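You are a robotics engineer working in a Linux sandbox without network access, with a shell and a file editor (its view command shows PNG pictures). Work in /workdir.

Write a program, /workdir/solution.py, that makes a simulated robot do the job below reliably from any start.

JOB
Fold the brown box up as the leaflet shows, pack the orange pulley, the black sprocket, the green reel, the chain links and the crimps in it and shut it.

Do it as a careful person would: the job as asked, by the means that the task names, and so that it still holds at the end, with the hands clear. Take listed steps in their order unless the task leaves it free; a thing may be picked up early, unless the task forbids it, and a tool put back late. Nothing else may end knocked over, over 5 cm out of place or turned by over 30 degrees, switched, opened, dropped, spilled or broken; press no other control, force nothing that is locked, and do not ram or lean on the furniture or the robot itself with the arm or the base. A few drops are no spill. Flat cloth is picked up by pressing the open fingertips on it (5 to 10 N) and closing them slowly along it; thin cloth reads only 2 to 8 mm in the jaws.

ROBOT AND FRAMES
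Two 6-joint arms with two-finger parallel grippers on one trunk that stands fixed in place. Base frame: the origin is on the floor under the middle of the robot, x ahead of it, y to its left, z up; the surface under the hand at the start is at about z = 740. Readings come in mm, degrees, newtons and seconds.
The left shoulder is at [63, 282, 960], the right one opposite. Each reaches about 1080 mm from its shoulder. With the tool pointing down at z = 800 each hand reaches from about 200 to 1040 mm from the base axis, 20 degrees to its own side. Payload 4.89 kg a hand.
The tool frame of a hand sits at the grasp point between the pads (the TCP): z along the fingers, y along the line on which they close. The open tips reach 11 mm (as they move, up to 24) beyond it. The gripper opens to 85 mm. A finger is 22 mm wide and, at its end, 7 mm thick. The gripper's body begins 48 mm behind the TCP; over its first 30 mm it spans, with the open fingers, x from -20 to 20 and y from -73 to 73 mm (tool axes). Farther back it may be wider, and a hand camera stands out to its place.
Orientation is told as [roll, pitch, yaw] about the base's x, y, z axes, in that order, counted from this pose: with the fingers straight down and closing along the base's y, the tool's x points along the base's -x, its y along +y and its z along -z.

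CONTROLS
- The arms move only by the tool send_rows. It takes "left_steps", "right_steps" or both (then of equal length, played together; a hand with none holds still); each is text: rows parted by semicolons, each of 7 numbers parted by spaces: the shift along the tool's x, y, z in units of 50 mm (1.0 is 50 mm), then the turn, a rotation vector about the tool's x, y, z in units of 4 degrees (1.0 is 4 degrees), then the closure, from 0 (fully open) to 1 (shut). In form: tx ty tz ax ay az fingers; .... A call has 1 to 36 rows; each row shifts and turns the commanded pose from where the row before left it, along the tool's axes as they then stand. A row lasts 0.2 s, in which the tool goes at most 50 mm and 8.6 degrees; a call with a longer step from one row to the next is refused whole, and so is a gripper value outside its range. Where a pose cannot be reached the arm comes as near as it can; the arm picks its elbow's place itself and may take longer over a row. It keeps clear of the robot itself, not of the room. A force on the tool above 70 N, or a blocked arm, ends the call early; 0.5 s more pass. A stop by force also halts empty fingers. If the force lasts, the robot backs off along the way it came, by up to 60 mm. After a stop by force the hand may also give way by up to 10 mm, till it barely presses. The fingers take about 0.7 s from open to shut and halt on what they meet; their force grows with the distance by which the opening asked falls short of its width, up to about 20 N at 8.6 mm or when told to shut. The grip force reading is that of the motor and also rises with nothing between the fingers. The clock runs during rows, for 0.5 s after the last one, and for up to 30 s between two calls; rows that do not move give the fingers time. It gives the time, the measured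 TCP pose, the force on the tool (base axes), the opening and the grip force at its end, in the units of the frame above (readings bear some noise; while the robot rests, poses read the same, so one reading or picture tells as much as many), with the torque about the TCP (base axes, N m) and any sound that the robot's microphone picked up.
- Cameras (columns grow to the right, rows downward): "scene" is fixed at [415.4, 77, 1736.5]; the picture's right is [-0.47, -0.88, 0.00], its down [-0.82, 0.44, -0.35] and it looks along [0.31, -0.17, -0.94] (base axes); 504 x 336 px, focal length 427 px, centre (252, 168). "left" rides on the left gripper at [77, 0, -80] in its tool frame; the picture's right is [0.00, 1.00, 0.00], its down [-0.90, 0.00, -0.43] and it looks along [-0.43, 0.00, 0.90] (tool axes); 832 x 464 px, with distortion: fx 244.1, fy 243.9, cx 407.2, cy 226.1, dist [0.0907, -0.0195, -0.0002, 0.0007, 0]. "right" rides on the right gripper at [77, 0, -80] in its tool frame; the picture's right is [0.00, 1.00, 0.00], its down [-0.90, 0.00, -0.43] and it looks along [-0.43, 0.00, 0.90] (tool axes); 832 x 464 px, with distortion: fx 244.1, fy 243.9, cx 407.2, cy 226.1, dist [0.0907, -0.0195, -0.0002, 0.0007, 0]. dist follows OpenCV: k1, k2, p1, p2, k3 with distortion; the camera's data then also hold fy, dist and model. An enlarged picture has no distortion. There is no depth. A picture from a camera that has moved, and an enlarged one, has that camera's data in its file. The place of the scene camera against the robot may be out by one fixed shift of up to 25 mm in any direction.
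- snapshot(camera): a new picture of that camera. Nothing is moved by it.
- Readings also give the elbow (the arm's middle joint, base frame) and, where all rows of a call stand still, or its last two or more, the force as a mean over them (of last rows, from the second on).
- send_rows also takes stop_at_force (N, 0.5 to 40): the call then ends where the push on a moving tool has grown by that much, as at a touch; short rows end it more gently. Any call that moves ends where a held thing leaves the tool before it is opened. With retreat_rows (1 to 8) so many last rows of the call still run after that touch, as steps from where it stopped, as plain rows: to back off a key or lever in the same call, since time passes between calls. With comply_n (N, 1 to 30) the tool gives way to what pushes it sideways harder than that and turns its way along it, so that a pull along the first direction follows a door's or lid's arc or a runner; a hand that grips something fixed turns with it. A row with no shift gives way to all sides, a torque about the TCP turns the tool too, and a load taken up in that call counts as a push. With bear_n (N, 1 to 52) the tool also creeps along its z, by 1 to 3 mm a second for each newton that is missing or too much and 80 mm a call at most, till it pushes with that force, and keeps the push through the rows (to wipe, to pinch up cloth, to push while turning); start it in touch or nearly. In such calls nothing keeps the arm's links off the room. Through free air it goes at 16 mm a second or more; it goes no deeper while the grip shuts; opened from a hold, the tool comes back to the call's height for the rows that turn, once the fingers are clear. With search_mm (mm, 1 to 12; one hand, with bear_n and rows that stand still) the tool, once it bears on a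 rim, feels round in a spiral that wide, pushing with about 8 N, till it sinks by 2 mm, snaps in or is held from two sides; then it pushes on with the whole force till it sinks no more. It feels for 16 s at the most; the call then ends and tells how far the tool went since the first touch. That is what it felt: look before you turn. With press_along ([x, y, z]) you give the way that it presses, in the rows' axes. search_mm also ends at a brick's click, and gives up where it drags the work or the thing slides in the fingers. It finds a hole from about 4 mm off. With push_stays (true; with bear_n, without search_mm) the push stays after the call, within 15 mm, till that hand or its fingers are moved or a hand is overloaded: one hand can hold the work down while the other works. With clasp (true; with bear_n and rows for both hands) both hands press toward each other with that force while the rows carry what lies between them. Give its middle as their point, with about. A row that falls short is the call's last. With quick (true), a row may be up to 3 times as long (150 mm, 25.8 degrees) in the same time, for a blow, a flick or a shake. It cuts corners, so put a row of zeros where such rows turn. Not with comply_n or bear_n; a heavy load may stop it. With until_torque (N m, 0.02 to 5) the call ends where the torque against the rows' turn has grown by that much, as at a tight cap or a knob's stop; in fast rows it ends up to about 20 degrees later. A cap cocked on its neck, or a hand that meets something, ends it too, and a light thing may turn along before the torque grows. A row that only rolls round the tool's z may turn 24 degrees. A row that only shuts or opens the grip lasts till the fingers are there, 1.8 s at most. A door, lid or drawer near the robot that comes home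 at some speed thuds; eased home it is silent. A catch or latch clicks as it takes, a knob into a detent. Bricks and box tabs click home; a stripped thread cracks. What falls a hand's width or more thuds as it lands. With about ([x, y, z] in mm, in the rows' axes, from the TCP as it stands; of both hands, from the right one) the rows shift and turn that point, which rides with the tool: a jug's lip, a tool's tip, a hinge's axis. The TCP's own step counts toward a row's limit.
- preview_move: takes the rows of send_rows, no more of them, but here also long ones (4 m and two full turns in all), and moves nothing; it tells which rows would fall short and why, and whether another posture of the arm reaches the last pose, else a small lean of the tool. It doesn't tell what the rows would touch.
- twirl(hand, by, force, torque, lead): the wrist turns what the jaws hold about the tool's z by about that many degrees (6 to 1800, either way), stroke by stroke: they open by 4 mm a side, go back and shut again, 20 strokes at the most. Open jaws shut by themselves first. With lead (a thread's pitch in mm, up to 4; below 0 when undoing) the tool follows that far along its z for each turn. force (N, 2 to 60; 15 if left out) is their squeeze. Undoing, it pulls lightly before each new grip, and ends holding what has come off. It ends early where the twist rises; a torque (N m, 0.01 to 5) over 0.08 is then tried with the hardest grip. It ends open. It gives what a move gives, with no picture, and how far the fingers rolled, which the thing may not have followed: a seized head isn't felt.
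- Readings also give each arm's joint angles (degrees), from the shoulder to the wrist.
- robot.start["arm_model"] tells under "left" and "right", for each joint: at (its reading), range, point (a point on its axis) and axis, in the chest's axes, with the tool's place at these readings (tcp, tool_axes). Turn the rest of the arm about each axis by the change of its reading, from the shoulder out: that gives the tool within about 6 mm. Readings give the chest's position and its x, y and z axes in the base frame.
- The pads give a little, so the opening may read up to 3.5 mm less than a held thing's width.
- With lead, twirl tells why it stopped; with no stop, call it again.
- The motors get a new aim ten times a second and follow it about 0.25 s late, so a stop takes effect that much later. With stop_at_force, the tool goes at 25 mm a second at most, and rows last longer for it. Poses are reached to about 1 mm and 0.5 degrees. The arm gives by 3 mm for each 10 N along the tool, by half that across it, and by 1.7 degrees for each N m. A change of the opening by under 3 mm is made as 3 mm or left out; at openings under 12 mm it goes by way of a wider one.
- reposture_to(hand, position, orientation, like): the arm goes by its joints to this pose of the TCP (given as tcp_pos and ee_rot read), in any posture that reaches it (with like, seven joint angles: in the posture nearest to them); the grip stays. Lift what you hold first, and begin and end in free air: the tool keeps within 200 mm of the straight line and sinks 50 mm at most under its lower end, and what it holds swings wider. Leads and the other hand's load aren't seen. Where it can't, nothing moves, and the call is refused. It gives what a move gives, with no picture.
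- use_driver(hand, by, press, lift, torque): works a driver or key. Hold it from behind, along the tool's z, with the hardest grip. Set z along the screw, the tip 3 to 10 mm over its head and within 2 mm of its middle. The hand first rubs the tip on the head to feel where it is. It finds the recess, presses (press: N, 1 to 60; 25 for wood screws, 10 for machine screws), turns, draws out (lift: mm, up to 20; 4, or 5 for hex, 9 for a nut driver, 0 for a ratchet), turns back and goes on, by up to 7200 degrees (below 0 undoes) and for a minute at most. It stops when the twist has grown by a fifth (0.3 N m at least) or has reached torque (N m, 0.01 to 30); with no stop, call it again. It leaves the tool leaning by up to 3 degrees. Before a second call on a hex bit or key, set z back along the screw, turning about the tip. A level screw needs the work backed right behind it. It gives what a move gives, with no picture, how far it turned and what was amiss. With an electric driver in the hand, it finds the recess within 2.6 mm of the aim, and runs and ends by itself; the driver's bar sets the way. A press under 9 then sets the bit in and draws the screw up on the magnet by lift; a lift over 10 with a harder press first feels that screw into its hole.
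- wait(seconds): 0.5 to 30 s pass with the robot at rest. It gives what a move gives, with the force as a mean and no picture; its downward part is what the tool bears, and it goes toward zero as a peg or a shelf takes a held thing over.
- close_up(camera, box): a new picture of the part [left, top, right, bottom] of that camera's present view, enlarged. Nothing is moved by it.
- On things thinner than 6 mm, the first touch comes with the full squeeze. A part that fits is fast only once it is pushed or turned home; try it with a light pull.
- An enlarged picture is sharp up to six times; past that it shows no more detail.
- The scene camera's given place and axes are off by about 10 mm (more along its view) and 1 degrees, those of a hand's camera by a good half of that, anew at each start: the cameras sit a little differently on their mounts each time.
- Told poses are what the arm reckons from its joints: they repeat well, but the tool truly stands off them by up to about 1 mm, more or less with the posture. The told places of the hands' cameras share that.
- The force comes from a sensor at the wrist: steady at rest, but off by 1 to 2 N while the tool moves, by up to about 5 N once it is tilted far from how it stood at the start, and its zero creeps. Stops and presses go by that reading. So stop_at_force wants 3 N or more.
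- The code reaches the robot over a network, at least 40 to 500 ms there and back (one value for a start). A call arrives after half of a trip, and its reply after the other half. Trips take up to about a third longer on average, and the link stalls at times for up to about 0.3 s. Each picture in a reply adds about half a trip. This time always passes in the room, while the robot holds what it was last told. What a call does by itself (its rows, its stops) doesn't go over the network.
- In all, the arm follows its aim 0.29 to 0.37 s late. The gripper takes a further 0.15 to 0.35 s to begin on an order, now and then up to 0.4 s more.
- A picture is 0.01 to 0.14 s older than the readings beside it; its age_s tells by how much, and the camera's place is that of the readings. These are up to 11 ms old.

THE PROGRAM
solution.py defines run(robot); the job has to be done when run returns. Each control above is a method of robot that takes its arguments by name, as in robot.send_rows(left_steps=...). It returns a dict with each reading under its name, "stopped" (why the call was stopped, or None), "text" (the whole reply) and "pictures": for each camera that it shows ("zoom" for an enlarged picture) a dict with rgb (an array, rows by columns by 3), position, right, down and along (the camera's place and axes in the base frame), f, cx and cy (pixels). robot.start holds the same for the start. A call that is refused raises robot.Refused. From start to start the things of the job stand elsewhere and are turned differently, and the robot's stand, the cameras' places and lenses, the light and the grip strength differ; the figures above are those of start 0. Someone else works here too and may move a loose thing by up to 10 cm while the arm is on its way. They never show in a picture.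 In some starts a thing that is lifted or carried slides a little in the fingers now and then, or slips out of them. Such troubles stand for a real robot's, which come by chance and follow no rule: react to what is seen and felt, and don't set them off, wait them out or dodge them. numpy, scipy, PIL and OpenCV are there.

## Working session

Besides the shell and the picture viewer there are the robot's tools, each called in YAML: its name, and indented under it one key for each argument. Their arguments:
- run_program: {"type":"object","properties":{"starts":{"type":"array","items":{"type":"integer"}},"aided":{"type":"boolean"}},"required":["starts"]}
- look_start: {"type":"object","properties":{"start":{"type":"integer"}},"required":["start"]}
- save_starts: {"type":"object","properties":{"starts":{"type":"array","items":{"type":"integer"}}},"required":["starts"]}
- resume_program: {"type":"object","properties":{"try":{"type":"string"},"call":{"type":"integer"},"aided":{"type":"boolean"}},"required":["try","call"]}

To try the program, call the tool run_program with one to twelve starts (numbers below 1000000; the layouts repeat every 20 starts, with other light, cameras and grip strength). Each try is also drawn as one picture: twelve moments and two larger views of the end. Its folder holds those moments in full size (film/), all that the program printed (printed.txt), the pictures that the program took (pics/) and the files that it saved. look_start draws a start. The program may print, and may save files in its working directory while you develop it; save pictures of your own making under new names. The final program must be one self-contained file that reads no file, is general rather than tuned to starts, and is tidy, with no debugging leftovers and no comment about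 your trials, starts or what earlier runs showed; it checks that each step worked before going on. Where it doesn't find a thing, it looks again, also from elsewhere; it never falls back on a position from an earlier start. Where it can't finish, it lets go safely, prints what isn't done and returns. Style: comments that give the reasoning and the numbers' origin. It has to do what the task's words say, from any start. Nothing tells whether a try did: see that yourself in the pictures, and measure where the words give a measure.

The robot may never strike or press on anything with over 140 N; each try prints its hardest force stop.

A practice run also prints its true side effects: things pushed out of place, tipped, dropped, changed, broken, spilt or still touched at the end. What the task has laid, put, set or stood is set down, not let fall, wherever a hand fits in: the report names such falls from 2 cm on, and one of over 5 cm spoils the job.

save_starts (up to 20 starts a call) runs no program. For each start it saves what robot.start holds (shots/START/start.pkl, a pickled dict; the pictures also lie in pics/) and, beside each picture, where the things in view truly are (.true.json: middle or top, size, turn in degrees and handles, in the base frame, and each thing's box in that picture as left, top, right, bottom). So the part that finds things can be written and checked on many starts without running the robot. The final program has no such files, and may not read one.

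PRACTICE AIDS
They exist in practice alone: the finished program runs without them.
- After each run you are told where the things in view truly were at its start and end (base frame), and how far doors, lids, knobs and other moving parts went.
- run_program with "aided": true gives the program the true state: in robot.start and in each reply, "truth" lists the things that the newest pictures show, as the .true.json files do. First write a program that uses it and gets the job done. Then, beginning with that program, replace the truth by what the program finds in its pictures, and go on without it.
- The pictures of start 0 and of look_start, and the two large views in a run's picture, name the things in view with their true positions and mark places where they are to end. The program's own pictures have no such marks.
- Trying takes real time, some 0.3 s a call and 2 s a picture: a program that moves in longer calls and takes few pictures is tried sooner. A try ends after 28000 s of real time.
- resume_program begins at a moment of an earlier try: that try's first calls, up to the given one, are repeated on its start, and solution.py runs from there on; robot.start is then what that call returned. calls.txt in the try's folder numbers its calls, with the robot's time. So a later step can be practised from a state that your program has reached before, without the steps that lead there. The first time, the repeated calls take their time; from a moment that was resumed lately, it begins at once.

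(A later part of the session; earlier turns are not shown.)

```bash
cd /workdir && cat src/e_job.py
```

```text
# ---------------------------------------------------------------- the job

class Edge:
    """A flap that lies flat, as the shut fingers meet it.

    The fingers close along the flap, so that the back of one finger faces its edge. A place is
    given by that finger's outer corner: how far out from the crease, and how high.
    """

    def __init__(self, crease, azimuth, length, spin):
        self.crease = np.array([*crease, 0.0])
        self.outward = heading(azimuth)
        self.length = length
        self.axes = tool(spin)

    def at(self, out, z):
        return Pose(self.crease + self.outward * (out + FINGER_THICKNESS) + UP * z, self.axes, 0)


def straddle(inner, outer):
    """The pose that has the two finger tips at these places (v, z) over the box's middle line."""
    (v, z), (apart, lower) = np.add(inner, outer) / 2, np.subtract(outer, inner) * (1, -1)
    return Pose((0, v, z), tool(0, np.degrees(np.arctan2(lower, apart)), 90), np.hypot(apart, lower))


class Job:
    def __init__(self, robot):
        self.robot = robot
        self.hands = Hands(robot)
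        self.mounts = {LEFT: np.zeros(6), RIGHT: np.zeros(6)}
        self.angles = {}            # creases as last seen or expected
        self.doubts = {}            # how far, in degrees, the loose ones may be off
        self.viewpoint = None
        self.table_edge = self.board = None

    # ------------------------------------------------------------ looking

    def view(self, hand):
        return View(hand, self.robot.snapshot(camera=hand)['pictures'][hand], self.mounts[hand])

    def expect(self, name, angle, doubt=None):
        self.angles[name] = angle
        self.doubts.pop(name, None)
        if doubt:
            self.doubts[name] = doubt

    def locate(self, hand, shift=120, swing=40):
        """Finds the box in a new picture, near its last place or else farther off."""
        view, frame = self.view(hand), self.hands.frame
        fit = Fit([view], frame, self.angles, self.doubts)
        if not fit.sound():
            fit = Fit([view], search_box(view, frame, self.angles, shift, swing), self.angles, self.doubts)
        if fit.sound():
            self.hands.frame, self.angles = fit.frame, fit.angles
        return fit

    def look(self, hand, *path):
        """Goes to the last of these poses and finds the box from there, or else from nearby."""
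        self.hands.go(hand, *path)
        away = np.array([0, -40 if hand == RIGHT else 40, 0])
        for offset in (None, UP * 60, away - [50, 0, 0], [50, 0, 0] - away):
            if offset is not None:
                self.hands.shift(hand, offset)
            fit = self.locate(hand)
            if fit.sound():
                return fit
        raise Stuck('the box cannot be made out')

    def find_blank(self):
        """Looks over the table from high up till the flat blank shows."""
        hands = self.hands
        hands.frame = TABLE
        hands.go(LEFT, Pose((560, 260, 290), tool(), 85))
        for x, y in ((640, -230), (540, -230), (720, -330), (640, -80)):
            hands.go(RIGHT, Pose((x, y, 290), tool(), 85))
            view = self.view(RIGHT)
            fit = Fit([view], search_box(view, Frame(x + 60, y + 60, 0), {}, 220, 45), {}, {})
            if fit.sound():
                hands.frame = fit.frame
                return view
        raise Stuck('the flat box cannot be found')

    def survey(self):
        """Finds the blank, the table's edge and the board, and measures how the cameras are mounted.

        The blank serves as the target: only the true mounts make its outline agree between
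        views with the hand spun and leant in different ways.
        """
        hands = self.hands
        stations = {
            RIGHT: [Pose((-10, -68, 210), tool()), Pose((0, -140, 190), tool(80)),
                    Pose((-30, -100, 120), tool(0, 25, 180)), Pose((0, -40, 190), tool(-80))],
            LEFT: [Pose((-70, 90, 210), tool(0, 15, 135)), Pose((-50, 90, 190), tool(-70, 15, 135)),
                   Pose((-50, 110, 120), tool(0, 25, 170)), Pose((-50, 60, 190), tool(60, 30, 100))]}
        for _ in range(3):
            views = [self.find_blank()]
            for hand, poses in stations.items():
                for pose in poses:
                    hands.go(hand, pose)
                    views.append(self.view(hand))
                self.park(hand)
            fit = Fit(views, hands.frame, {}, {}, self.mounts)
            if fit.sound():         # it is not if the blank was moved meanwhile
                self.mounts, hands.frame = fit.mounts, fit.frame
                self.table_edge, self.board = map_table(views, fit.frame)
                if self.board:
                    return
        raise Stuck('the views of the table do not agree')

    def park(self, hand):
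        side = 1 if hand == LEFT else -1
        self.hands.go(hand, Pose((-120, 260 * side, 220), tool()))

    # ------------------------------------------------------------ holding and shifting the box

    def slide_to(self, goal, grip_v):
        """Slides the box over the table under the right hand's open finger tips."""
        hands = self.hands
        for _ in range(6):
            self.look(RIGHT, Pose((-10, grip_v, 200), tool(), 85))
            error = goal.pose - hands.frame.pose
            distance, twist = np.hypot(*error[:2]), abs(error[2])
            if distance < 7 and twist < 3:
                return
            hands.go(RIGHT, Pose((0, grip_v, 70)))
            if hands.move(RIGHT, Pose((0, grip_v, 6)), step=10, stop_at_force=6):
                hands.let_up(RIGHT, 40)
                continue
            # The card turns with the tips only as it slides, by a degree in 12 mm: where the way is
            # too short for that, it goes by a detour. The tips trail their aim by 3 mm.
            detour = min(50, max(0, 12 * twist - distance) / 2)
            frames = [Frame(*goal.pose - error / 2 + (detour, 0, 0)), goal]
            tips = [hands.frame.from_base(frame.to_base((0, grip_v, 6))) for frame in frames]
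            tips[1] += 3 * (tips[1] - tips[0]) / np.linalg.norm(tips[1] - tips[0])
            # 10 N is enough for the tips to hold the card; it builds up in ten rows that stand still.
            hands.move(RIGHT, *[Pose()] * 10,
                       *[Pose(tip, tool(frame.pose[2] - hands.frame.pose[2])) for tip, frame in zip(tips, frames)],
                       step=10, swing=2, bear_n=10)
            hands.frame = goal
            hands.let_up(RIGHT, 40)
        raise Stuck('the box does not slide to the working place')

    def hold_down(self, hand, v, axes, viewpoint):
        """Pins the box to the table with one hand's shut fingers; the other hand then finds it anew.

        Lifting a flap by its edge pushes the box along with up to 20 N, so this takes 48 N.
        """
        hands, other = self.hands, RIGHT if hand == LEFT else LEFT
        z = CARD + corner_drop(axes)
        for _ in range(3):
            hands.go(hand, Pose((0, v, z + 70), axes, 0))
            self.look(other, viewpoint)
            hands.go(hand, Pose((0, v, z + 70), axes))
            if not hands.move(hand, Pose((0, v, z + 2)), step=10, stop_at_force=6):
                hands.bear(hand, 48)
                self.look(other, viewpoint)
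                if np.hypot(*(hands.pose(hand).tip[:2] - (0, v))) < 10:
                    return
            hands.let_up(hand, 50)
        raise Stuck('the box cannot be held down')

    # ------------------------------------------------------------ folding a flap that lies flat

    def feel_table(self, hand, edge):
        """Sets the finger down outside the edge; gives the height at which it stands.

        Beyond the table's edge it meets nothing and ends a little under the card, which suits.
        """
        out = edge.length + 9
        self.hands.go(hand, edge.at(out, 25), edge.at(out, 6), step=25)
        self.hands.move(hand, edge.at(out, -3), step=2, stop_at_force=4)
        return self.hands.pose(hand).tip[2]

    def lift_edge(self, hand, edge, overlap):
        """Presses the finger against the edge and takes it up by friction, through 48 degrees.

        `overlap` is how far the finger is sent into the edge; the arm gives by 1 mm for each
        2 N. If the edge slips off, it has mostly risen a little and is easier to catch.
        """
        hands, length = self.hands, edge.length
        ground = self.feel_table(hand, edge)
        for _ in range(4):
            hands.move(hand, edge.at(length - overlap, ground), step=3)
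            # The finger rises a little less than the edge, so that the edge ends up on its back.
            hands.move(hand, *[edge.at(length * cosd(a) - overlap * min(1, 1.5 - a / 60),
                                       ground + length * sind(a) * (1 - 0.15 * (a / 48) ** 3))
                               for a in np.arange(2.4, 48.1, 2.4)], step=5)
            if hands.force(hand) @ edge.outward > 2.5:
                return ground
            hands.go(hand, edge.at(length + 9, hands.aimed(hand).tip[2]), edge.at(length + 9, ground + 1), step=10)
            hands.move(hand, edge.at(length + 9, ground))
            overlap += 1.5
        raise Stuck('a flap cannot be lifted off the table')

    def crease(self, edge, angle):
        """Folds a flap well past upright with the right hand: card springs back by two fifths."""
        hands, length = self.hands, edge.length
        radius = length - 10
        self.lift_edge(RIGHT, edge, 9 if edge.outward[0] < -0.5 else 10)
        path = [edge.at(length * cosd(a) + CARD / 2 * sind(a), min(radius, length * sind(a) - 10))
                for a in (60, 70, 80)]
        path += [edge.at(radius * cosd(a) + CARD / 2 * sind(a), radius * sind(a) + CARD / 2 * (1 - cosd(a)))
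                 for a in [*range(90, angle - 4, 10), angle]]
        hands.move(RIGHT, *path, step=7)
        hands.wait(8)               # the longer it is held, the less it springs back
        pressed = hands.force(RIGHT)[2] > 1.5
        hands.go(RIGHT, edge.at(-12, radius), edge.at(-4, length + 12), edge.at(0, length + 40), step=10)
        return pressed

    def fold_up(self, name, edge, angle, viewpoint):
        for _ in range(2):
            self.hands.go(RIGHT, edge.at(edge.length + 9, 90))
            pressed = self.crease(edge, angle)
            if pressed:
                self.expect(name, 0.62 * angle - 10, 10)
            self.look(RIGHT, viewpoint)
            if pressed:
                return
        raise Stuck('the %s does not fold' % name)

    # ------------------------------------------------------------ the leaflet's steps

    def place_blank(self):
        """Squares the blank up where both hands reach all round it.

        The near flaps then overhang the table by 25 to 37 mm, so a finger gets under their edges,
        and there are 35 mm for a finger between the blank and the board.
        """
        self.slide_to(Frame(self.table_edge + 95, self.board.near_y - 220, 0), -35)

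    def fold_sides(self):
        """Leaflet 2: the left hand holds the base, the right one folds the sides up."""
        self.hands.go(RIGHT, BACK_VIEW)
        self.hands.go(LEFT, Pose((0, 80, 120), tool(0, 37, 90), 0))
        self.hold_down(LEFT, 22, tool(0, 37, 90), BACK_VIEW)
        for name, s in SIDES.items():
            self.fold_up(name + ' side', Edge((s * SIDE_U, -20), 90 - 90 * s, SIDE_HEIGHT, 90), 150, BACK_VIEW)

    def fold_ear(self, hand, s, end, axes, squeeze):
        """Folds an ear of the side at sign s; `end` is +1 for the front and -1 for the back.

        The shut fingers sweep it in by 75 degrees, 30 mm from its crease. One finger then carries
        on while the other goes round outside the side, and ear and side are pinched together to
        an opening of `squeeze`: a push alone would only fold the side open again.
        """
        hands, radius = self.hands, 30

        def at(u, v, width=0, z=18):
            """u: the inner finger's pad; v: the fingers' edge toward the box's middle."""
            return Pose((s * (u + width / 2), end * (v + FINGER_WIDTH / 2), z), axes, width)

        hands.go(hand, at(132, EAR_V + radius, z=85), at(132, EAR_V + radius), step=25)
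        hands.move(hand, *[at(SIDE_U + 9 - radius * sind(a), EAR_V + radius * cosd(a) + CARD / 2 * sind(a))
                           for a in range(-15, 76, 15)], step=7)
        pushed = hands.force(hand)[1] * end > 2
        u, v = SIDE_U - radius, EAR_V + CARD / 2 + radius * cosd(75)
        path = [at(u, v, 8), at(u, v, 116 - u)]
        for a in range(90, 151, 15):
            u = SIDE_U - radius * sind(a) + CARD / 2 * cosd(a)
            path.append(at(u, EAR_V + radius * cosd(a) + CARD / 2 * sind(a), 116 - u - max(0, a - 105) / 3))
        hands.move(hand, *path, step=7)
        v = EAR_V - radius - 8
        hands.move(hand, *[at(SIDE_U - 1 - squeeze / 2, v, squeeze)] * 4, step=4)
        hands.go(hand, at(70, v, 42), at(70, v, 42, z=85), step=12)
        return pushed

    def fold_ears(self, hand, end, axes, squeeze, viewpoint):
        for name, s in reversed(SIDES.items()):
            ear = name + (' front ear' if end > 0 else ' back ear')
            if not self.fold_ear(hand, s, end, axes, squeeze):
                raise Stuck('the %s does not fold' % ear)
            self.expect(ear, 92, 8)
            self.look(hand, viewpoint)

    def fold_back_ears(self):
        """Leaflet 3. These are pinched tight, so that they stay in and the back wall can stand."""
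        self.fold_ears(RIGHT, -1, tool(90), 7, BACK_VIEW)

    def fold_front_ears(self):
        """Leaflet 3, with the hands' parts swapped. These must stay square to end up in the roll."""
        hands = self.hands
        hands.let_up(LEFT, 12)
        hands.go(LEFT, Pose((0, 90, 100)), Pose((0, 170, 130), tool(0, 20, 90)), FRONT_VIEW)
        hands.go(RIGHT, Pose((0, -130, 150), tool()), Pose((0, -90, 120), tool(0, 37, 270), 0))
        self.hold_down(RIGHT, -30, tool(0, 37, 270), FRONT_VIEW)
        self.fold_ears(LEFT, 1, tool(-90, 20, 90), 16, FRONT_VIEW)

    def raise_front_wall(self):
        """Leaflet 4: brings the front wall upright, with the inner wall level over the ears."""
        hands = self.hands
        hands.go(LEFT, Pose((0, 200, 100), tool(), 0))
        inner = Edge((0, RIDGE_V + 3), 90, INNER_END - RIDGE_V - 3, 0)
        both = Edge((0, WALL_V), 90, INNER_END - WALL_V, 0)
        # A push on the edge bends the outermost crease first. That leaves the edge 14 mm up.
        ground = self.lift_edge(LEFT, inner, 9)
        hands.go(LEFT, both.at(both.length + 9, 30), both.at(both.length + 9, ground + 1), step=10)
        length = both.length - 7
        hands.move(LEFT, both.at(length, ground + 1), step=3)
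        hands.move(LEFT, *[both.at((length - a / 12) * cosd(a + 5), ground + 1 + (length - a / 5) * sind(a))
                           for a in np.arange(1.5, 60.1, 1.5)], step=5)
        hands.move(LEFT, both.at(15, 70), both.at(0, 67), step=6)
        if hands.force(LEFT) @ (0, 0.6, 0.8) < 2:
            raise Stuck('the front wall does not rise')
        # One finger keeps the inner wall sloping, clear of the ears, which it would drag along.
        # The other opens past the front wall, dips and pushes that upright.
        v = hands.pose(LEFT).tip[1]
        hands.move(LEFT, *[straddle((v, 67), (v + width, 67)) for width in range(8, 57, 8)], step=6)
        hands.move(LEFT, straddle((87, 64), (131, 30)), step=5, swing=4)
        hands.move(LEFT, straddle((80, 66), (108, 35)), straddle((68, 70), (95, 40)), straddle((55, 70), (83, 42)),
                   step=4, swing=4)

    def roll_front_wall(self):
        """Leaflet 5: rolls the inner wall down over the ears till its two tabs click into the base."""
        hands = self.hands

        # Sinking and shutting folds the one wall against the other.
        for inner, outer in (((53, 55), (83.5, 41)), ((54, 40), (84, 36)), ((55, 28), (85, 28)), ((60, 22), (84, 22)),
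                             ((66, 20), (84, 20)), ((74, 20), (83, 20))):
            hands.move(LEFT, straddle(inner, outer), step=4, swing=4)
            if hands.force(LEFT)[2] > 30:
                raise Stuck('the inner wall does not roll down')
        # The left hand leans aside and keeps its hold, and the right one comes to press on the ridge.
        v = WALL_V - 3.2
        hands.move(LEFT, Pose((0, v, 20), width=17), Pose((-30, v, 18), tool(0, 25, 180)), Pose((-30, v, 14), width=12),
                   step=5, swing=3)
        hands.let_up(RIGHT, 12)
        hands.go(RIGHT, Pose((10, -60, 90)), Pose((90, -40, 110), tool(90, 10, 0)), Pose((55, v - 1, 90)),
                 Pose((55, v - 1, 64)))
        hands.move(RIGHT, Pose((55, v - 1, 45)), step=2, stop_at_force=4)
        # The tabs bear on the base and drop in as the pinch sweeps them over their slots.
        clicks = hands.clicks
        for force in (30, 30, 40, 48):
            hands.bear(RIGHT, force)
            for width in (0, 14):
                if hands.clicks < clicks + 2:
                    hands.move(LEFT, *[Pose(width=width)] * 5)
            if hands.clicks >= clicks + 2:
                break
        else:
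            raise Stuck('the tabs of the front wall do not click home')
        hands.move(LEFT, *[Pose(width=30)] * 3)
        hands.let_up(RIGHT, 40)
        for name, angle in (('front wall', 89.5), ('ridge', 82), ('inner wall', 97)):
            self.expect(name, angle)
        for name in SIDES:
            self.expect(name + ' side', 89)
            self.expect(name + ' front ear', 90)
        hands.go(RIGHT, Pose((55, -60, 140)), Pose((-10, -200, 200), tool()))
        hands.go(LEFT, Pose((-30, v, 110)), step=15)
        self.park(LEFT)

    def fold_lid_flaps(self):
        """Leaflet 6. The box first slides toward the board, so that the left hand reaches the lid."""
        hands = self.hands
        self.slide_to(Frame(self.table_edge + 100, self.board.near_y - 150, 0), -205)
        hands.go(RIGHT, LID_VIEW)
        hands.go(LEFT, Pose((0, -60, 130), tool(0, 42, 90), 0))
        self.hold_down(LEFT, -200, tool(0, 42, 90), LID_VIEW)
        for name, s in SIDES.items():
            self.fold_up(name + ' wing', Edge((s * WING_U, -235), 90 - 90 * s, WING_HEIGHT, 90), 155, LID_VIEW)
        # The flap has to stay at 96 degrees or more to pass inside the front wall: it is pressed flat.
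        self.fold_up('flap', Edge((0, FLAP_V), 270, FLAP_HEIGHT, 0), 178, LID_VIEW)

    @staticmethod
    def behind_lid(wall, lid, gap=0.0):
        """The shut right hand on the lid's outside, 27 mm from its end, with the creases at these angles.

        Until the lid is as steep as the fingers, its end rides on their back instead.
        """
        def direction(angle):
            return np.array([0, -cosd(angle), sind(angle)])

        axes = tool(0, 30, 270)
        end = (np.array([0, -WALL_V, CARD / 2]) + (-LID_V - WALL_V) * direction(wall)
               + (LID_V - FLAP_V) * direction(wall + lid))
        slope = max(60, wall + lid)
        out = direction(slope - 90)
        across, along = abs(axes[:, 1] @ out), axes[:, 2] @ out
        finger = max(FINGER_THICKNESS * across, KNUCKLE * across + 6 * along)
        return Pose(end - 27 * direction(slope) + out * (CARD / 2 + gap + finger), axes, 0)

    def raise_back_wall(self):
        """Leaflet 7: the left hand holds the base, the right one stands the back wall and lid up."""
        hands = self.hands
        hands.let_up(LEFT, 30)
        hands.go(LEFT, Pose((0, -150, 130)), Pose((0, 30, 130), tool(-90, 30, 90)))
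        self.hold_down(LEFT, 5, tool(-90, 30, 90), LID_VIEW)
        hinge = np.array([0, -WALL_V, CARD / 2])

        def on_wing(angle, width, back=0.0):
            swung = turn([-1, 0, 0], angle)
            axes = swung @ tool(90, 30, 270)
            return Pose(hinge + swung @ ([-WING_U, -215, 15] - hinge) - axes[:, 2] * back, axes, width)

        # No finger gets under the lid as it lies. Swung up to 60 degrees by a wing, it stays at 23.
        hands.go(RIGHT, on_wing(0, 30, 80), on_wing(0, 30), step=20)
        hands.move(RIGHT, *[on_wing(0, 0)] * 3)
        hands.move(RIGHT, *[on_wing(a, 0) for a in range(3, 61, 3)], step=10)
        hands.wait(3)
        hands.move(RIGHT, *[on_wing(a, 0) for a in range(57, 26, -3)], step=20)
        hands.go(RIGHT, *[on_wing(27, 30)] * 2, on_wing(27, 30, 70), step=20)
        self.expect('back wall', 23, 10)
        self.look(RIGHT, Pose((0, -300, 230), tool(90), 0))
        start = self.behind_lid(self.angles['back wall'], 0, 20)
        hands.go(RIGHT, Pose(start.tip + [0, -25, 100], start.axes), Pose(start.tip + [0, -15, 0]), start, step=25)
        hands.move(RIGHT, *[self.behind_lid(*a) for a in ((25, 0), (35, 5), (50, 10), (65, 15), (75, 20), (85, 24))],
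                   step=8)
        hands.wait(4)
        hands.go(RIGHT, *[self.behind_lid(*a) for a in ((65, 15), (50, 5), (35, 0))], self.behind_lid(35, 0, 25), step=15)
        self.expect('back wall', 43, 10)
        self.expect('lid', 4, 6)
        hands.let_up(LEFT, 70)
        self.look(LEFT, FRONT_VIEW)

    def shut_lid(self):
        """Leaflet 8."""
        hands = self.hands
        axes = tool(0, 45, 90)
        self.look(LEFT, FRONT_VIEW)
        start = self.behind_lid(self.angles['back wall'], self.angles['lid'], 25)
        hands.go(RIGHT, Pose(start.tip + [0, -25, 100], start.axes, 0), start, step=25)
        hands.go(LEFT, Pose((0, 74, RIDGE_Z + 40), axes, 0), Pose((0, 74, RIDGE_Z + 12)))
        hands.move(LEFT, Pose((0, 74, RIDGE_Z)), step=2, stop_at_force=4)
        hands.bear(LEFT, 25)
        hands.move(RIGHT, *[self.behind_lid(*a) for a in ((40, 0), (50, 5), (65, 10), (80, 15), (88, 28), (90, 40), (90, 52))], step=8)
        hands.let_up(LEFT, -3)
        hands.go(LEFT, Pose((0, 150, 100)))
        hands.move(RIGHT, *[self.behind_lid(90, a) for a in range(56, 97, 4)], step=4, stop_at_force=12)
        hands.wait(2)
        hands.shift(RIGHT, UP * 100, step=15)
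        self.expect('back wall', 90, 5)
        self.expect('lid', 90, 10)
        self.park(RIGHT)
        self.look(LEFT, FRONT_VIEW)

    def steps(self):
        return [self.survey, self.place_blank, self.fold_sides, self.fold_back_ears, self.fold_front_ears,
                self.raise_front_wall, self.roll_front_wall, self.fold_lid_flaps, self.raise_back_wall, self.shut_lid]


BACK_VIEW = Pose((0, -120, 160), tool(90), 0)
LID_VIEW = Pose((0, -290, 150), tool(90), 0)
FRONT_VIEW = Pose((0, 130, 150), tool(-90, 15, 90), 0)
```

View /workdir/start0/pics/000_scene.png

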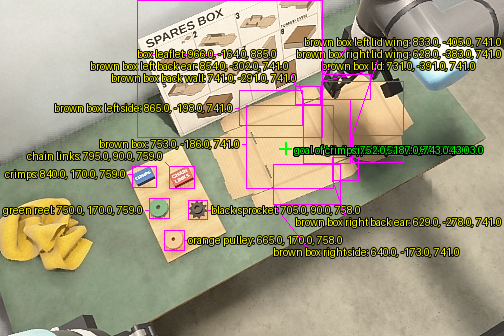

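```bash
cd /workdir && ls; ls runs | tail -20; ls runs/040_start2; cat dev/pr.sh; nproc; free -g; ls pics | head -50
```

```text
dev
pics
runs
shots
solution.py
src
start0
030_start2
031_start2
032_start2
033_start2
034_start102
034_start107
034_start110
034_start113
034_start114
034_start120
035_start2
036_start2
037_start2
038_start2
039_start14
039_start2
039_start7
040_start14
040_start2
040_start7
calls.txt
film
film.png
log.pkl
pics
printed.txt
solution.py
state_fold_back_ears.txt
state_fold_front_ears.txt
state_fold_lid_flaps.txt
state_fold_sides.txt
state_place_blank.txt
state_raise_back_wall.txt
state_raise_front_wall.txt
state_roll_front_wall.txt
state_shut_lid.txt
state_survey.txt
trace.txt
#!/bin/sh
# pr.sh run [width] : printed logs without the plain look lines
cd /workdir; for d in runs/$1*; do echo "#### $d"; grep -v '^ *$' $d/printed.txt | grep -v 'held thing left' | grep -Ev '^  [0-9]+ [lr] \([0-9]+, [0-3]\) \[[^]]*\] (err \[( *-?[01]\.[0-9 ]?){3}\] *)?$' | cut -c1-${2:-150}; done
2
               total        used        free      shared  buff/cache   available
Mem:               3           0           3           0           0           3
Swap:              0           0           0
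all_scene.png
leaf.png
m.png
o1.png
o2.png
```

View /workdir/pics/leaf.png

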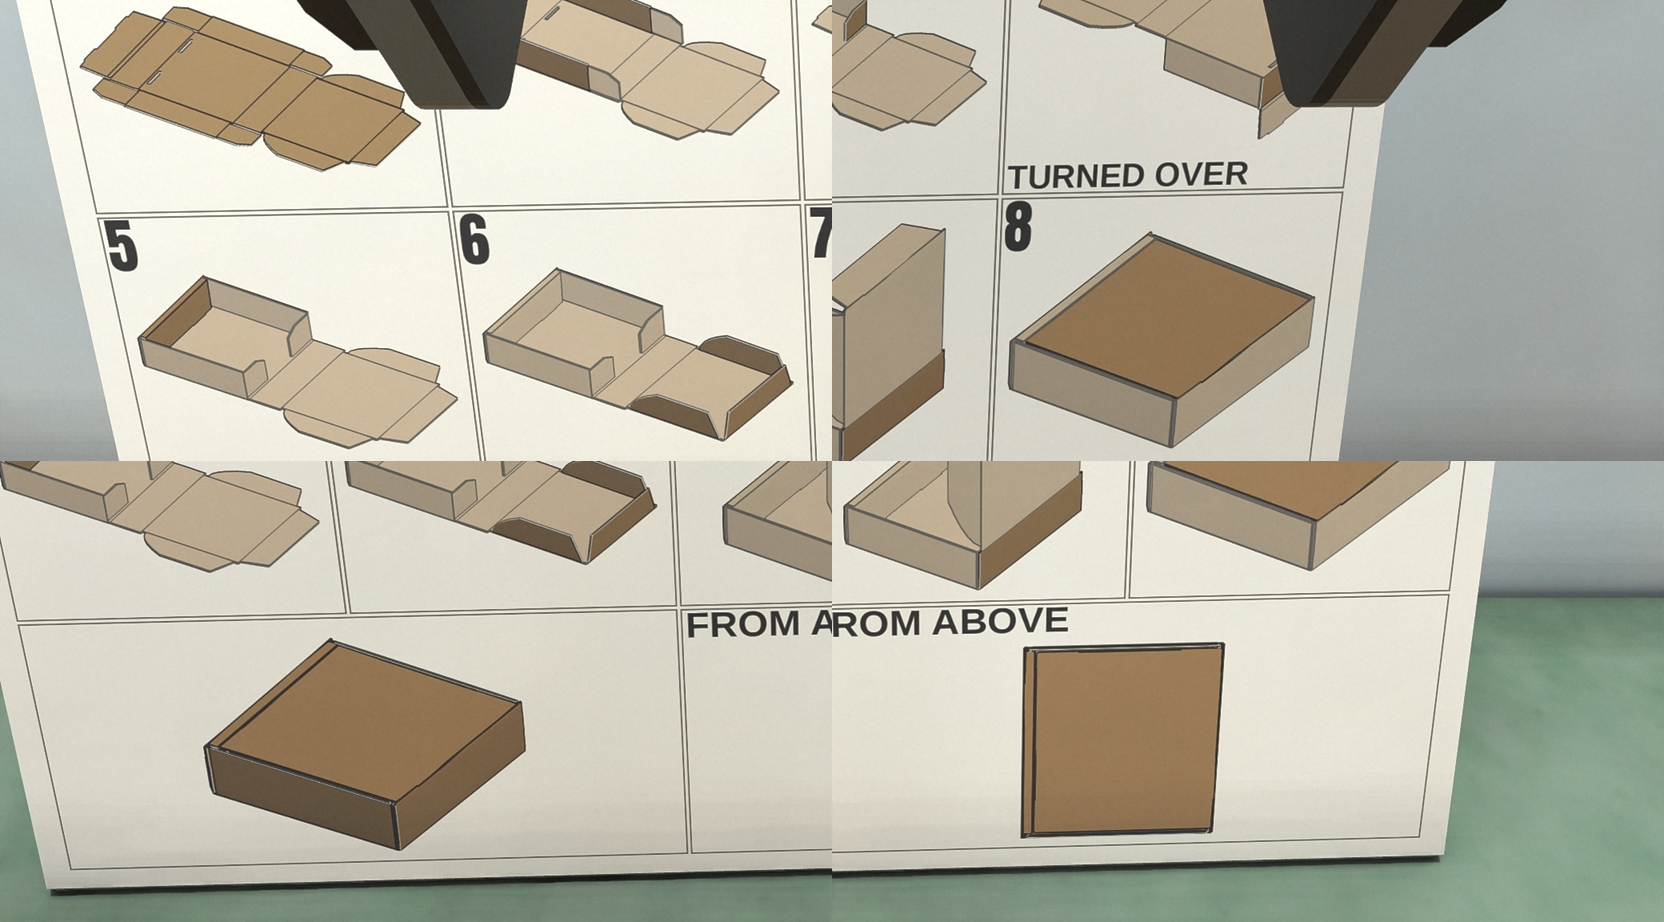

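```bash
cd /workdir && sed -n '/^10[4-9] /,/^138 /p' runs/040_start7/trace.txt | cut -c1-230; echo; sed -n '/^10[4-9] /,/^138 /p' runs/040_start2/trace.txt | cut -c1-230
```

```text
104 t280 fold_ears:845 look:631 | l tip [  0.1 129.6 150.4] aim [ -0. 130. 150.] F [ 0.4 -0.5  0.5] w 0.0 g 30  
106 t285 raise_front_wall:863 | l tip [ -0.5 200.2 100.4] aim [ -0. 200. 100.] F [0.  0.1 1.4] w 0.0 g 30  
107 t287 lift_edge:753 feel_table:742 | l tip [  0.1 198.9   5.9] aim [ -0.  198.9   6. ] F [-0.1  0.7  0.1] w 0.0 g 30  
108 t289 lift_edge:753 feel_table:743 | l tip [  0.2 198.   -0. ] aim [ -0.  198.9  -3. ] F [-0.5  0.7  1.7] w 0.0 g 30  ['stopped in row 5 (left hand): the force on the tool changed ']
109 t292 raise_front_wall:867 lift_edge:755 | l tip [  0.4 186.7   0.3] aim [  0.  180.9  -0. ] F [ 0.3 13.1  3.2] w 0.0 g 30  
110 t297 raise_front_wall:867 lift_edge:757 | l tip [  0.6 173.1  32.6] aim [ -0.  167.4  30.9] F [-0.4 13.2  5.6] w 0.0 g 30 iw=24 ridge=18 
111 t300 raise_front_wall:868 | l tip [  0.7 200.2   0.8] aim [ -0.  198.9   1. ] F [-0.1 -0.6 -0.4] w 0.0 g 30 iw=8 ridge=5 
112 t302 raise_front_wall:870 | l tip [  0.4 191.1   2. ] aim [ -0.  182.9   1. ] F [ 0.1 27.6  5.4] w 0.0 g 30  
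113 t310 raise_front_wall:871 | l tip [ -0.2 136.1  68.3] aim [  0.  135.   68.2] F [0.2 4.1 1.1] w 0.0 g 29 iw=30 ridge=31 fw=31 
114 t312 raise_front_wall:871 | l tip [  0.  126.8  72.4] aim [  0.  126.6  71.9] F [1.4 3.5 0.5] w 0.0 g 30 ridge=33 fw=36 
115 t315 raise_front_wall:873 | l tip [-0.1 89.5 67.8] aim [ 0. 89. 67.] F [0.6 3.3 2. ] w 0.0 g 30 iw=32 ridge=57 fw=48 
116 t317 raise_front_wall:879 | l tip [ -0.5 117.5  68. ] aim [ -0.  117.5  67. ] F [-0.2  1.4  2.8] w 56.4 g 0 iw=29 ridge=60 
117 t320 raise_front_wall:880 | l tip [ -0.6 109.8  47.2] aim [  0. 109.  47.] F [1.4 1.5 0.3] w 56.4 g 1 ridge=62 
118 t324 raise_front_wall:881 | l tip [-0.7 69.7 56.5] aim [-0. 69. 56.] F [ 1.2  2.5 -0.9] w 39.4 g 2 ridge=45 iw=20 fw=84 nfe=94 ffe=94 
119 t326 roll_front_wall:891 | l tip [-0.3 68.4 51.4] aim [-0.  68.3 48. ] F [ 0.4 -0.5  5.1] w 34.7 g 3 ridge=56 iw=27 fw=86 nfe=103 ffe=103 fs=80 
120 t328 roll_front_wall:891 | l tip [-0.2 68.5 41.7] aim [-0. 69. 38.] F [-0.3  0.8  1.6] w 30.9 g 2 ridge=83 iw=30 nfe=96 ffe=97 fs=91 ['stopped in row 5 (left hand): the held thing left the tool; ']
121 t330 roll_front_wall:891 | l tip [-0.2 68.7 38.9] aim [-0. 69. 38.] F [-0.3 -0.5  4.2] w 30.3 g 1 ridge=89 nfe=93 ffe=94 
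122 t331 roll_front_wall:891 | l tip [ 0.7 69.4 30.6] aim [-0. 70. 28.] F [ 0.3 -0.6  5.1] w 29.9 g 1 ridge=91 iw=46 fw=88 ffe=90 nfe=90 
123 t333 roll_front_wall:891 | l tip [ 0.5 70.7 24.2] aim [ 0. 72. 22.] F [ 0.7 -2.8  4.9] w 24.8 g 2 ridge=97 iw=53 
124 t335 roll_front_wall:891 | l tip [ 0.7 71.6 21.9] aim [-0. 75. 20.] F [ 1.4 -7.4  3.9] w 19.7 g 6 iw=62 
125 t337 roll_front_wall:891 | l tip [ 0.5 72.2 21.8] aim [-0.  78.5 20. ] F [  1.  -15.8   2.1] w 18.7 g 33 ridge=92 iw=68 
126 t342 roll_front_wall:896 | l tip [-24.6  73.9  23.4] aim [-30.   78.3  14. ] F [15.6 -9.3 17.3] w 18.0 g 22 ridge=85 iw=79 ns=90 
127 t344 roll_front_wall:898 let_up:569 | r tip [ -2.8 -28.8  24.1] aim [  0.8 -29.9  41.4] F [-0.2 -0.2 -0.6] w 0.0 g 28  
128 t350 roll_front_wall:899 | r tip [56.  77.4 64. ] aim [55.  77.3 64. ] F [-0.4 -1.7  2.1] w 0.0 g 28 ridge=83 iw=82 
129 t352 roll_front_wall:901 | r tip [55.5 77.3 51.9] aim [55.  77.3 45. ] F [-0.5  0.6  1. ] w 0.0 g 29 ridge=82 iw=85 ['stopped in row 9 (right hand): the force on the tool changed']
130 t356 roll_front_wall:905 bear:560 | r tip [55.6 77.4 51.1] aim [55.5 77.3 51.9] F [-7.7 -2.6 28.8] w 0.0 g 27  
131 t358 roll_front_wall:908 | l tip [-27.   76.   23.3] aim [-30.   78.3  14. ] F [ 4.1  2.8 -0.5] w 16.3 g 36 ridge=80 iw=87 
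132 t360 roll_front_wall:908 | l tip [-27.   76.   23.3] aim [-30.   78.3  14. ] F [ 1.   3.7 -0.8] w 16.3 g 10  
133 t364 roll_front_wall:905 bear:560 | r tip [56.  77.5 51.2] aim [55.6 77.4 51.1] F [-8.6 -3.2 31.2] w 0.0 g 27  
134 t367 roll_front_wall:908 | l tip [-26.5  76.4  23.5] aim [-30.   78.3  14. ] F [ 4.1  2.2 -0.8] w 16.0 g 37 iw=89 
135 t369 roll_front_wall:908 | l tip [-26.5  76.5  23.6] aim [-30.   78.3  14. ] F [ 5.3  3.5 -0.4] w 16.0 g 6  
136 t373 roll_front_wall:905 bear:560 | r tip [56.4 77.4 51.2] aim [56.  77.5 51.2] F [-8.9 -2.4 40.1] w 0.0 g 27  
137 t375 roll_front_wall:908 | l tip [-26.5  76.4  23.6] aim [-30.   78.3  14. ] F [3.9 2.9 1. ] w 16.0 g 37  
138 t378 roll_front_wall:908 | l tip [-26.5  76.4  23.6] aim [-30.   78.3  14. ] F [6.1 3.9 1.1] w 16.0 g 7  

104 t269 fold_ears:845 look:631 | l tip [  0.3 129.7 150.5] aim [  0. 130. 150.] F [-0.5 -0.1  0.2] w 0.0 g 31  
106 t274 raise_front_wall:863 | l tip [  0.  199.9  99.7] aim [  0. 200. 100.] F [ 0.7  0.6 -0.8] w 0.0 g 30  
107 t276 lift_edge:753 feel_table:742 | l tip [  0.1 199.3   5.9] aim [  0.  198.9   6. ] F [0.2 0.3 1. ] w 0.0 g 31  
108 t278 lift_edge:753 feel_table:743 | l tip [  0.3 199.1  -0.7] aim [  0.  198.9  -3. ] F [-0.8 -0.7  0.5] w 0.0 g 31  ['stopped in row 5 (left hand): the force on the tool changed ']
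109 t280 raise_front_wall:867 lift_edge:755 | l tip [ -0.3 186.9  -0.5] aim [  0.  180.9  -0.7] F [-2.5 16.3  2.8] w 0.0 g 31  
110 t285 raise_front_wall:867 lift_edge:757 | l tip [  0.7 172.6  32.8] aim [  0.  167.4  30.2] F [-2.9 13.5  7. ] w 0.0 g 30 iw=29 ridge=16 
111 t288 raise_front_wall:868 | l tip [ -0.1 199.2   0.3] aim [  0.  198.9   0.3] F [-0.1 -0.1  0.5] w 0.0 g 30 iw=10 ridge=2 
112 t290 raise_front_wall:870 | l tip [  0.9 192.3   1.1] aim [  0.  182.9   0.3] F [-1.  24.   4.8] w 0.0 g 30 iw=12 
113 t298 raise_front_wall:871 | l tip [  0.4 136.2  67.7] aim [ -0.  135.   67.5] F [ 0.6  2.9 -0.1] w 0.0 g 30 iw=42 ridge=20 fw=31 
114 t300 raise_front_wall:871 | l tip [  0.2 127.2  71.7] aim [ -0.  126.6  71.2] F [1.6 2.2 1.2] w 0.0 g 30 iw=44 fw=37 
115 t303 raise_front_wall:873 | l tip [ 0.1 89.6 67.9] aim [-0. 89. 67.] F [0.3 2.5 2.1] w 0.0 g 30 iw=65 ridge=24 fw=52 
116 t305 raise_front_wall:879 | l tip [ -0.2 117.5  67.5] aim [  0.  117.6  67. ] F [-0.4  0.7  2.2] w 56.1 g 0 ridge=22 
117 t308 raise_front_wall:880 | l tip [ -0.3 109.7  47.6] aim [ -0. 109.  47.] F [-1.4 -0.4  2.2] w 56.1 g 0 iw=69 
118 t312 raise_front_wall:881 | l tip [-0.3 69.7 56.1] aim [-0. 69. 56.] F [-1.   0.5  1.3] w 39.7 g 2 ridge=15 iw=53 fw=85 ffe=89 
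119 t314 roll_front_wall:891 | l tip [-0.2 67.2 53.1] aim [-0.  68.2 48. ] F [-0.8 -2.4  8.6] w 35.3 g 4 iw=63 fw=91 nfe=99 ffe=98 
120 t316 roll_front_wall:891 | l tip [-0.1 65.3 49.2] aim [-0. 69. 38.] F [-3.4 -4.3 19.1] w 31.9 g 6 ridge=18 iw=78 fw=92 nfe=103 ffe=101 ns=81 
121 t318 roll_front_wall:891 | l tip [-0.6 69.1 30.6] aim [ 0. 70. 28.] F [ 0.1 -2.2  4.3] w 30.4 g 1 ridge=26 iw=111 fw=89 nfe=90 ffe=90 ns=85 
122 t320 roll_front_wall:891 | l tip [-0.5 68.9 27.2] aim [ 0. 72. 22.] F [-0.3 -5.7  9. ] w 25.6 g 10 ridge=28 iw=116 
123 t323 roll_front_wall:891 | l tip [-1.3 71.7 19.8] aim [-0. 75. 20.] F [ 1.6 -6.9 -0.3] w 19.1 g 5 ridge=34 iw=125 ns=87 ['stopped in row 1 (left hand): the held thing left the tool; ']
124 t325 roll_front_wall:891 | l tip [-1.3 75.3 18.9] aim [-0.  78.5 20. ] F [-0.9  0.1 -1. ] w 12.4 g 17 ridge=48 fw=91 ['stopped in row 2 (left hand): the held thing left the tool; ']
125 t327 roll_front_wall:891 | l tip [-1.2 76.4 18.7] aim [-0.  78.5 20. ] F [-0.6 -3.9 -1. ] w 10.5 g 7 ridge=55 iw=121 
126 t331 roll_front_wall:896 | l tip [-30.   76.2  16.2] aim [-30.   78.3  14. ] F [-0.1 -4.7  1.3] w 12.4 g 2 ridge=53 fs=88 
127 t333 roll_front_wall:898 let_up:569 | r tip [ -3.2 -28.4  19. ] aim [  1.  -30.8  41.3] F [-1.1  1.  -0.3] w 0.0 g 30  
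128 t339 roll_front_wall:899 | r tip [54.9 77.4 63.7] aim [55.  77.3 64. ] F [-1.3  1.5  0.9] w 0.0 g 31  
129 t341 roll_front_wall:901 | r tip [54.9 77.3 54.6] aim [55.  77.3 45. ] F [-0.1 -0.1  1.2] w 0.0 g 31  ['stopped in row 8 (right hand): the force on the tool changed']
130 t345 roll_front_wall:905 bear:560 | r tip [55.3 77.  52. ] aim [54.9 77.3 54.6] F [-7.9 -2.6 30.5] w 0.0 g 28 iw=106 ridge=70 
131 t347 roll_front_wall:908 | l tip [-29.1  78.1  14.2] aim [-30.   78.3  14. ] F [-1.2  0.6 -0.1] w 9.2 g 36 ridge=74 ns=88 
132 t350 roll_front_wall:908 | l tip [-30.   77.1  14.9] aim [-30.   78.3  14. ] F [-0.4 -1.  -1. ] w 14.1 g 0 iw=94 ridge=85 ['heard: click, click']
133 t352 roll_front_wall:913 | l tip [-29.7  77.8  14.9] aim [-30.   78.3  14. ] F [-0.6 -0.3 -0.8] w 30.0 g 0  
134 t355 roll_front_wall:914 let_up:569 | r tip [ 55.2  77.4 101.4] aim [ 56.5  77.2 115.4] F [-0.2 -0.2 -0.5] w 0.0 g 31  
135 t360 roll_front_wall:920 | r tip [ -10.5 -200.6  198.5] aim [ -10. -200.  200.] F [ 0.2 -0.3 -0.4] w 0.0 g 30  
136 t363 roll_front_wall:921 | l tip [-29.2  78.2 110.4] aim [-30.   78.3 110. ] F [-0.5 -0.9 -2.5] w 30.0 g 0  
137 t366 roll_front_wall:922 park:684 | l tip [-120.   259.3  221.1] aim [-120.  260.  220.] F [0.5 0.4 1.8] w 30.0 g 0  
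138 t367 slide_to:692 look:631 | r tip [ -10.3 -205.   200.5] aim [ -10. -205.  200.] F [-0.2  0.1  0.7] w 85.3 g 0  
```

```bash
cd /workdir && sed -n '/^19[0-9] /,$p' runs/040_start2/trace.txt | cut -c1-200; grep -v '^ *$' runs/033_start2/printed.txt | tail -42 | cut -c1-210
```

```text
190 t521 fold_up:788 look:631 | r tip [   0.5 -290.1  149.8] aim [  -0. -290.  150.] F [ 0.8 -0.1 -0.1] w 0.0 g 30  
192 t524 raise_back_wall:957 let_up:569 | l tip [  -0.8 -203.6   31.1] aim [   0.5 -203.    59.9] F [-0.6 -0.7 -0.2] w 0.0 g 31  
193 t528 raise_back_wall:958 | l tip [ -0.1  29.8 130.7] aim [ -0.  30. 130.] F [ 0.1 -0.2 -0.5] w 0.0 g 30  
194 t530 raise_back_wall:959 hold_down:723 | l tip [ 0.   4.2 78.4] aim [-0.   5.  78.5] F [0.9 1.1 1.3] w 0.0 g 31  
195 t532 hold_down:724 look:631 | r tip [  -0.6 -289.7  150.3] aim [  -0. -290.  150.] F [-0.4 -0.2  0.2] w 0.0 g 30  
197 t535 raise_back_wall:959 hold_down:725 | l tip [ 0.3  5.3 78.6] aim [-0.   5.  78.5] F [ 0.8 -0.2 -0.3] w 0.0 g 31  
198 t538 raise_back_wall:959 hold_down:726 | l tip [-0.6  4.8 10.5] aim [-0.   5.  10.5] F [-1.3 -0.3 -0.4] w 0.0 g 31  
199 t542 hold_down:727 bear:560 | l tip [-0.4  4.7  7.2] aim [-0.   5.  10.5] F [-14.7   4.3  45.8] w 0.0 g 28  
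200 t545 hold_down:728 look:631 | r tip [   0.5 -290.2  150. ] aim [  -0. -290.  150.] F [ 0.4 -0.5  0.4] w 0.0 g 29  
202 t549 raise_back_wall:968 | r tip [ -85.4 -214.9   15.6] aim [ -85. -215.   15.] F [ 1.  -0.8 -0.4] w 30.0 g 0  
203 t551 raise_back_wall:969 | r tip [ -84.7 -214.6   14.4] aim [ -85. -215.   15.] F [2.6 1.1 0.4] w 2.7 g 33 nw=90 
204 t556 raise_back_wall:970 | r tip [ -84.4 -136.5  123.5] aim [ -85.  -136.6  123.9] F [ 1.   4.3 -9.3] w 2.7 g 32  
205 t560 raise_back_wall:971 | l tip [-0.6  4.5  7.2] aim [-1.1  4.8  7.2] F [-13.6   3.5  45.9] w 0.0 g 28 r tip [ -84.3 -136.3  123.6] aim [ -85.  -136.6  123.9] F [ 1.2  4.3 -9.4] w 2.7 g 33  
206 t563 raise_back_wall:972 | r tip [ -84.3 -192.9   76.6] aim [ -85.  -194.3   74.1] F [ 1.   7.2 -3.7] w 2.7 g 32 lid=-4 
207 t566 raise_back_wall:973 | r tip [ -85.1 -198.1  145. ] aim [ -85. -198.  144.] F [-1.5  1.9 -0.4] w 30.0 g 0 nw=86 
208 t569 raise_back_wall:975 look:631 | r tip [  -0.8 -301.2  230.2] aim [   0. -300.  230.] F [ 0.3 -0.4  0.3] w 0.0 g 30  
210 t574 raise_back_wall:977 | r tip [  -0.  -284.2   35.7] aim [   0.  -284.8   36.1] F [ 1.8 -1.3 -0.2] w 0.0 g 30 lid=-2 
211 t582 raise_back_wall:978 | r tip [ -0.  -78.6 173.9] aim [  0.  -78.2 173.4] F [ 0.6 -0.9  1.3] w 0.0 g 30 lid=9 
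212 t584 raise_back_wall:978 | r tip [ -0.2 -51.2 171.9] aim [ -0.  -50.9 171.1] F [ 0.4 -1.6 -0.2] w 0.0 g 30 lid=16 
213 t589 raise_back_wall:980 | l tip [-0.1  3.2  7. ] aim [-1.8  3.7  7.2] F [-9.   1.7 44.9] w 0.0 g 28 r tip [ -0.2 -51.3 172.1] aim [ -0.  -50.9 171.1] F [ 0.2 -1.1  0.5] w 0.0 g 30  
214 t594 raise_back_wall:981 | r tip [  -0.1 -267.    73.8] aim [  -0.  -267.3   73.9] F [-0.1  1.1  0.6] w 0.0 g 30 lid=4 
215 t598 raise_back_wall:984 let_up:569 | l tip [-1.2  2.7 78.8] aim [ -0.1   3.1 102. ] F [-0.5 -0.7 -1.5] w 0.0 g 31  
216 t600 raise_back_wall:985 look:631 | l tip [ -0.9 130.  149.9] aim [ -0. 130. 150.] F [-0.4  0.1  0.7] w 0.0 g 31  
218 t602 shut_lid:991 look:631 | l tip [ -0.  129.7 149.7] aim [ -0. 130. 150.] F [ 0.1  0.3 -0.2] w 0.0 g 31  
220 t607 shut_lid:993 | r tip [   0.3 -226.   117.6] aim [  -0.  -226.1  117.1] F [-0.2 -1.1 -0.5] w 0.0 g 30  
221 t611 shut_lid:994 | l tip [-0.1 74.5 63.5] aim [ 0. 74. 64.] F [-0.8 -1.6  1. ] w 0.0 g 31  
222 t613 shut_lid:995 | l tip [-0.3 74.1 52. ] aim [ 0. 74. 52.] F [-0.1  0.8  0.2] w 0.0 g 31  
223 t617 shut_lid:996 bear:560 | l tip [ 0.5 75.3 31.8] aim [ 0. 74. 52.] F [-4.4  5.1 23.8] w 0.0 g 31  
224 t625 shut_lid:997 | r tip [ -1.2 -16.5 155.2] aim [ -0.  -15.6 155.8] F [-0.  -0.5  0.3] w 0.0 g 30 ridge=88 lid=7 bw=86 
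225 t628 shut_lid:997 | r tip [ -1.2  13.  132. ] aim [  0.   16.  129.7] F [-1.7 -5.7  7.9] w 0.0 g 28 iw=92 lid=40 bw=91 nbe=96 fbe=97 
226 t629 shut_lid:998 let_up:569 | l tip [ 0.1 73.9 42.1] aim [ 1.5 77.  52.7] F [ 1.   1.  -0.1] w 0.0 g 31 lid=24 bw=83 
227 t631 shut_lid:999 | l tip [ -0.3 150.7 100.5] aim [ -0. 150. 100.] F [-1.  -0.6 -0.3] w 0.0 g 31  
228 t639 shut_lid:1000 | r tip [-0.8 43.3 49.8] aim [ 0.  44.1 43. ] F [0.1 0.8 2.8] w 0.0 g 30 lid=92 bw=91 nbe=94 fbe=94 nw=88 ['stopped in row 33 (right hand): the force on the tool change']
229 t642 shut_lid:1001 | l tip [ -0.4 150.7 100.5] aim [ -0.3 150.7 100.5] F [ 0.2 -0.4 -0.2] w 0.0 g 31 r tip [-0.8 43.3 49.9] aim [-0.8 43.3 49.8] F [0.2 0.6 2.9] w 0.0 g 30  
230 t645 shut_lid:1002 | r tip [ -0.7  43.5 149.4] aim [ -0.8  43.3 149.8] F [-0.2  0.2 -0.1] w 0.0 g 30 lid=58 nw=86 
231 t648 shut_lid:1005 park:684 | r tip [-119.  -260.1  221.1] aim [-120. -260.  220.] F [-1.9  1.8  0.4] w 0.0 g 30 fs=90 
232 t652 shut_lid:1006 look:631 | l tip [ -0.3 129.9 149.8] aim [  0. 130. 150.] F [ 1.6  2.3 -0.7] w 0.0 g 30 lid=54 
    back wall=91 front wall=90 inner wall=98 L lid wing=88 L side=90 lid=91 lid flap=103 R back ear=94 R front ear=90 R lid wing=88 R side=90 wall top=81 box=(736, -75, 742, 1, 0)
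[{'name': 'brown box', 'centre': [736.0, -75.0, 742.0], 'size': [178.0, 163.0, 3.0], 'yaw': -179.0, 'tilt': 0, 'foot_top_z': [740.0, 743.0]}, {'name': 'brown box lid', 'centre': [736.0, -80.0, 787.0], 'moves': 
```

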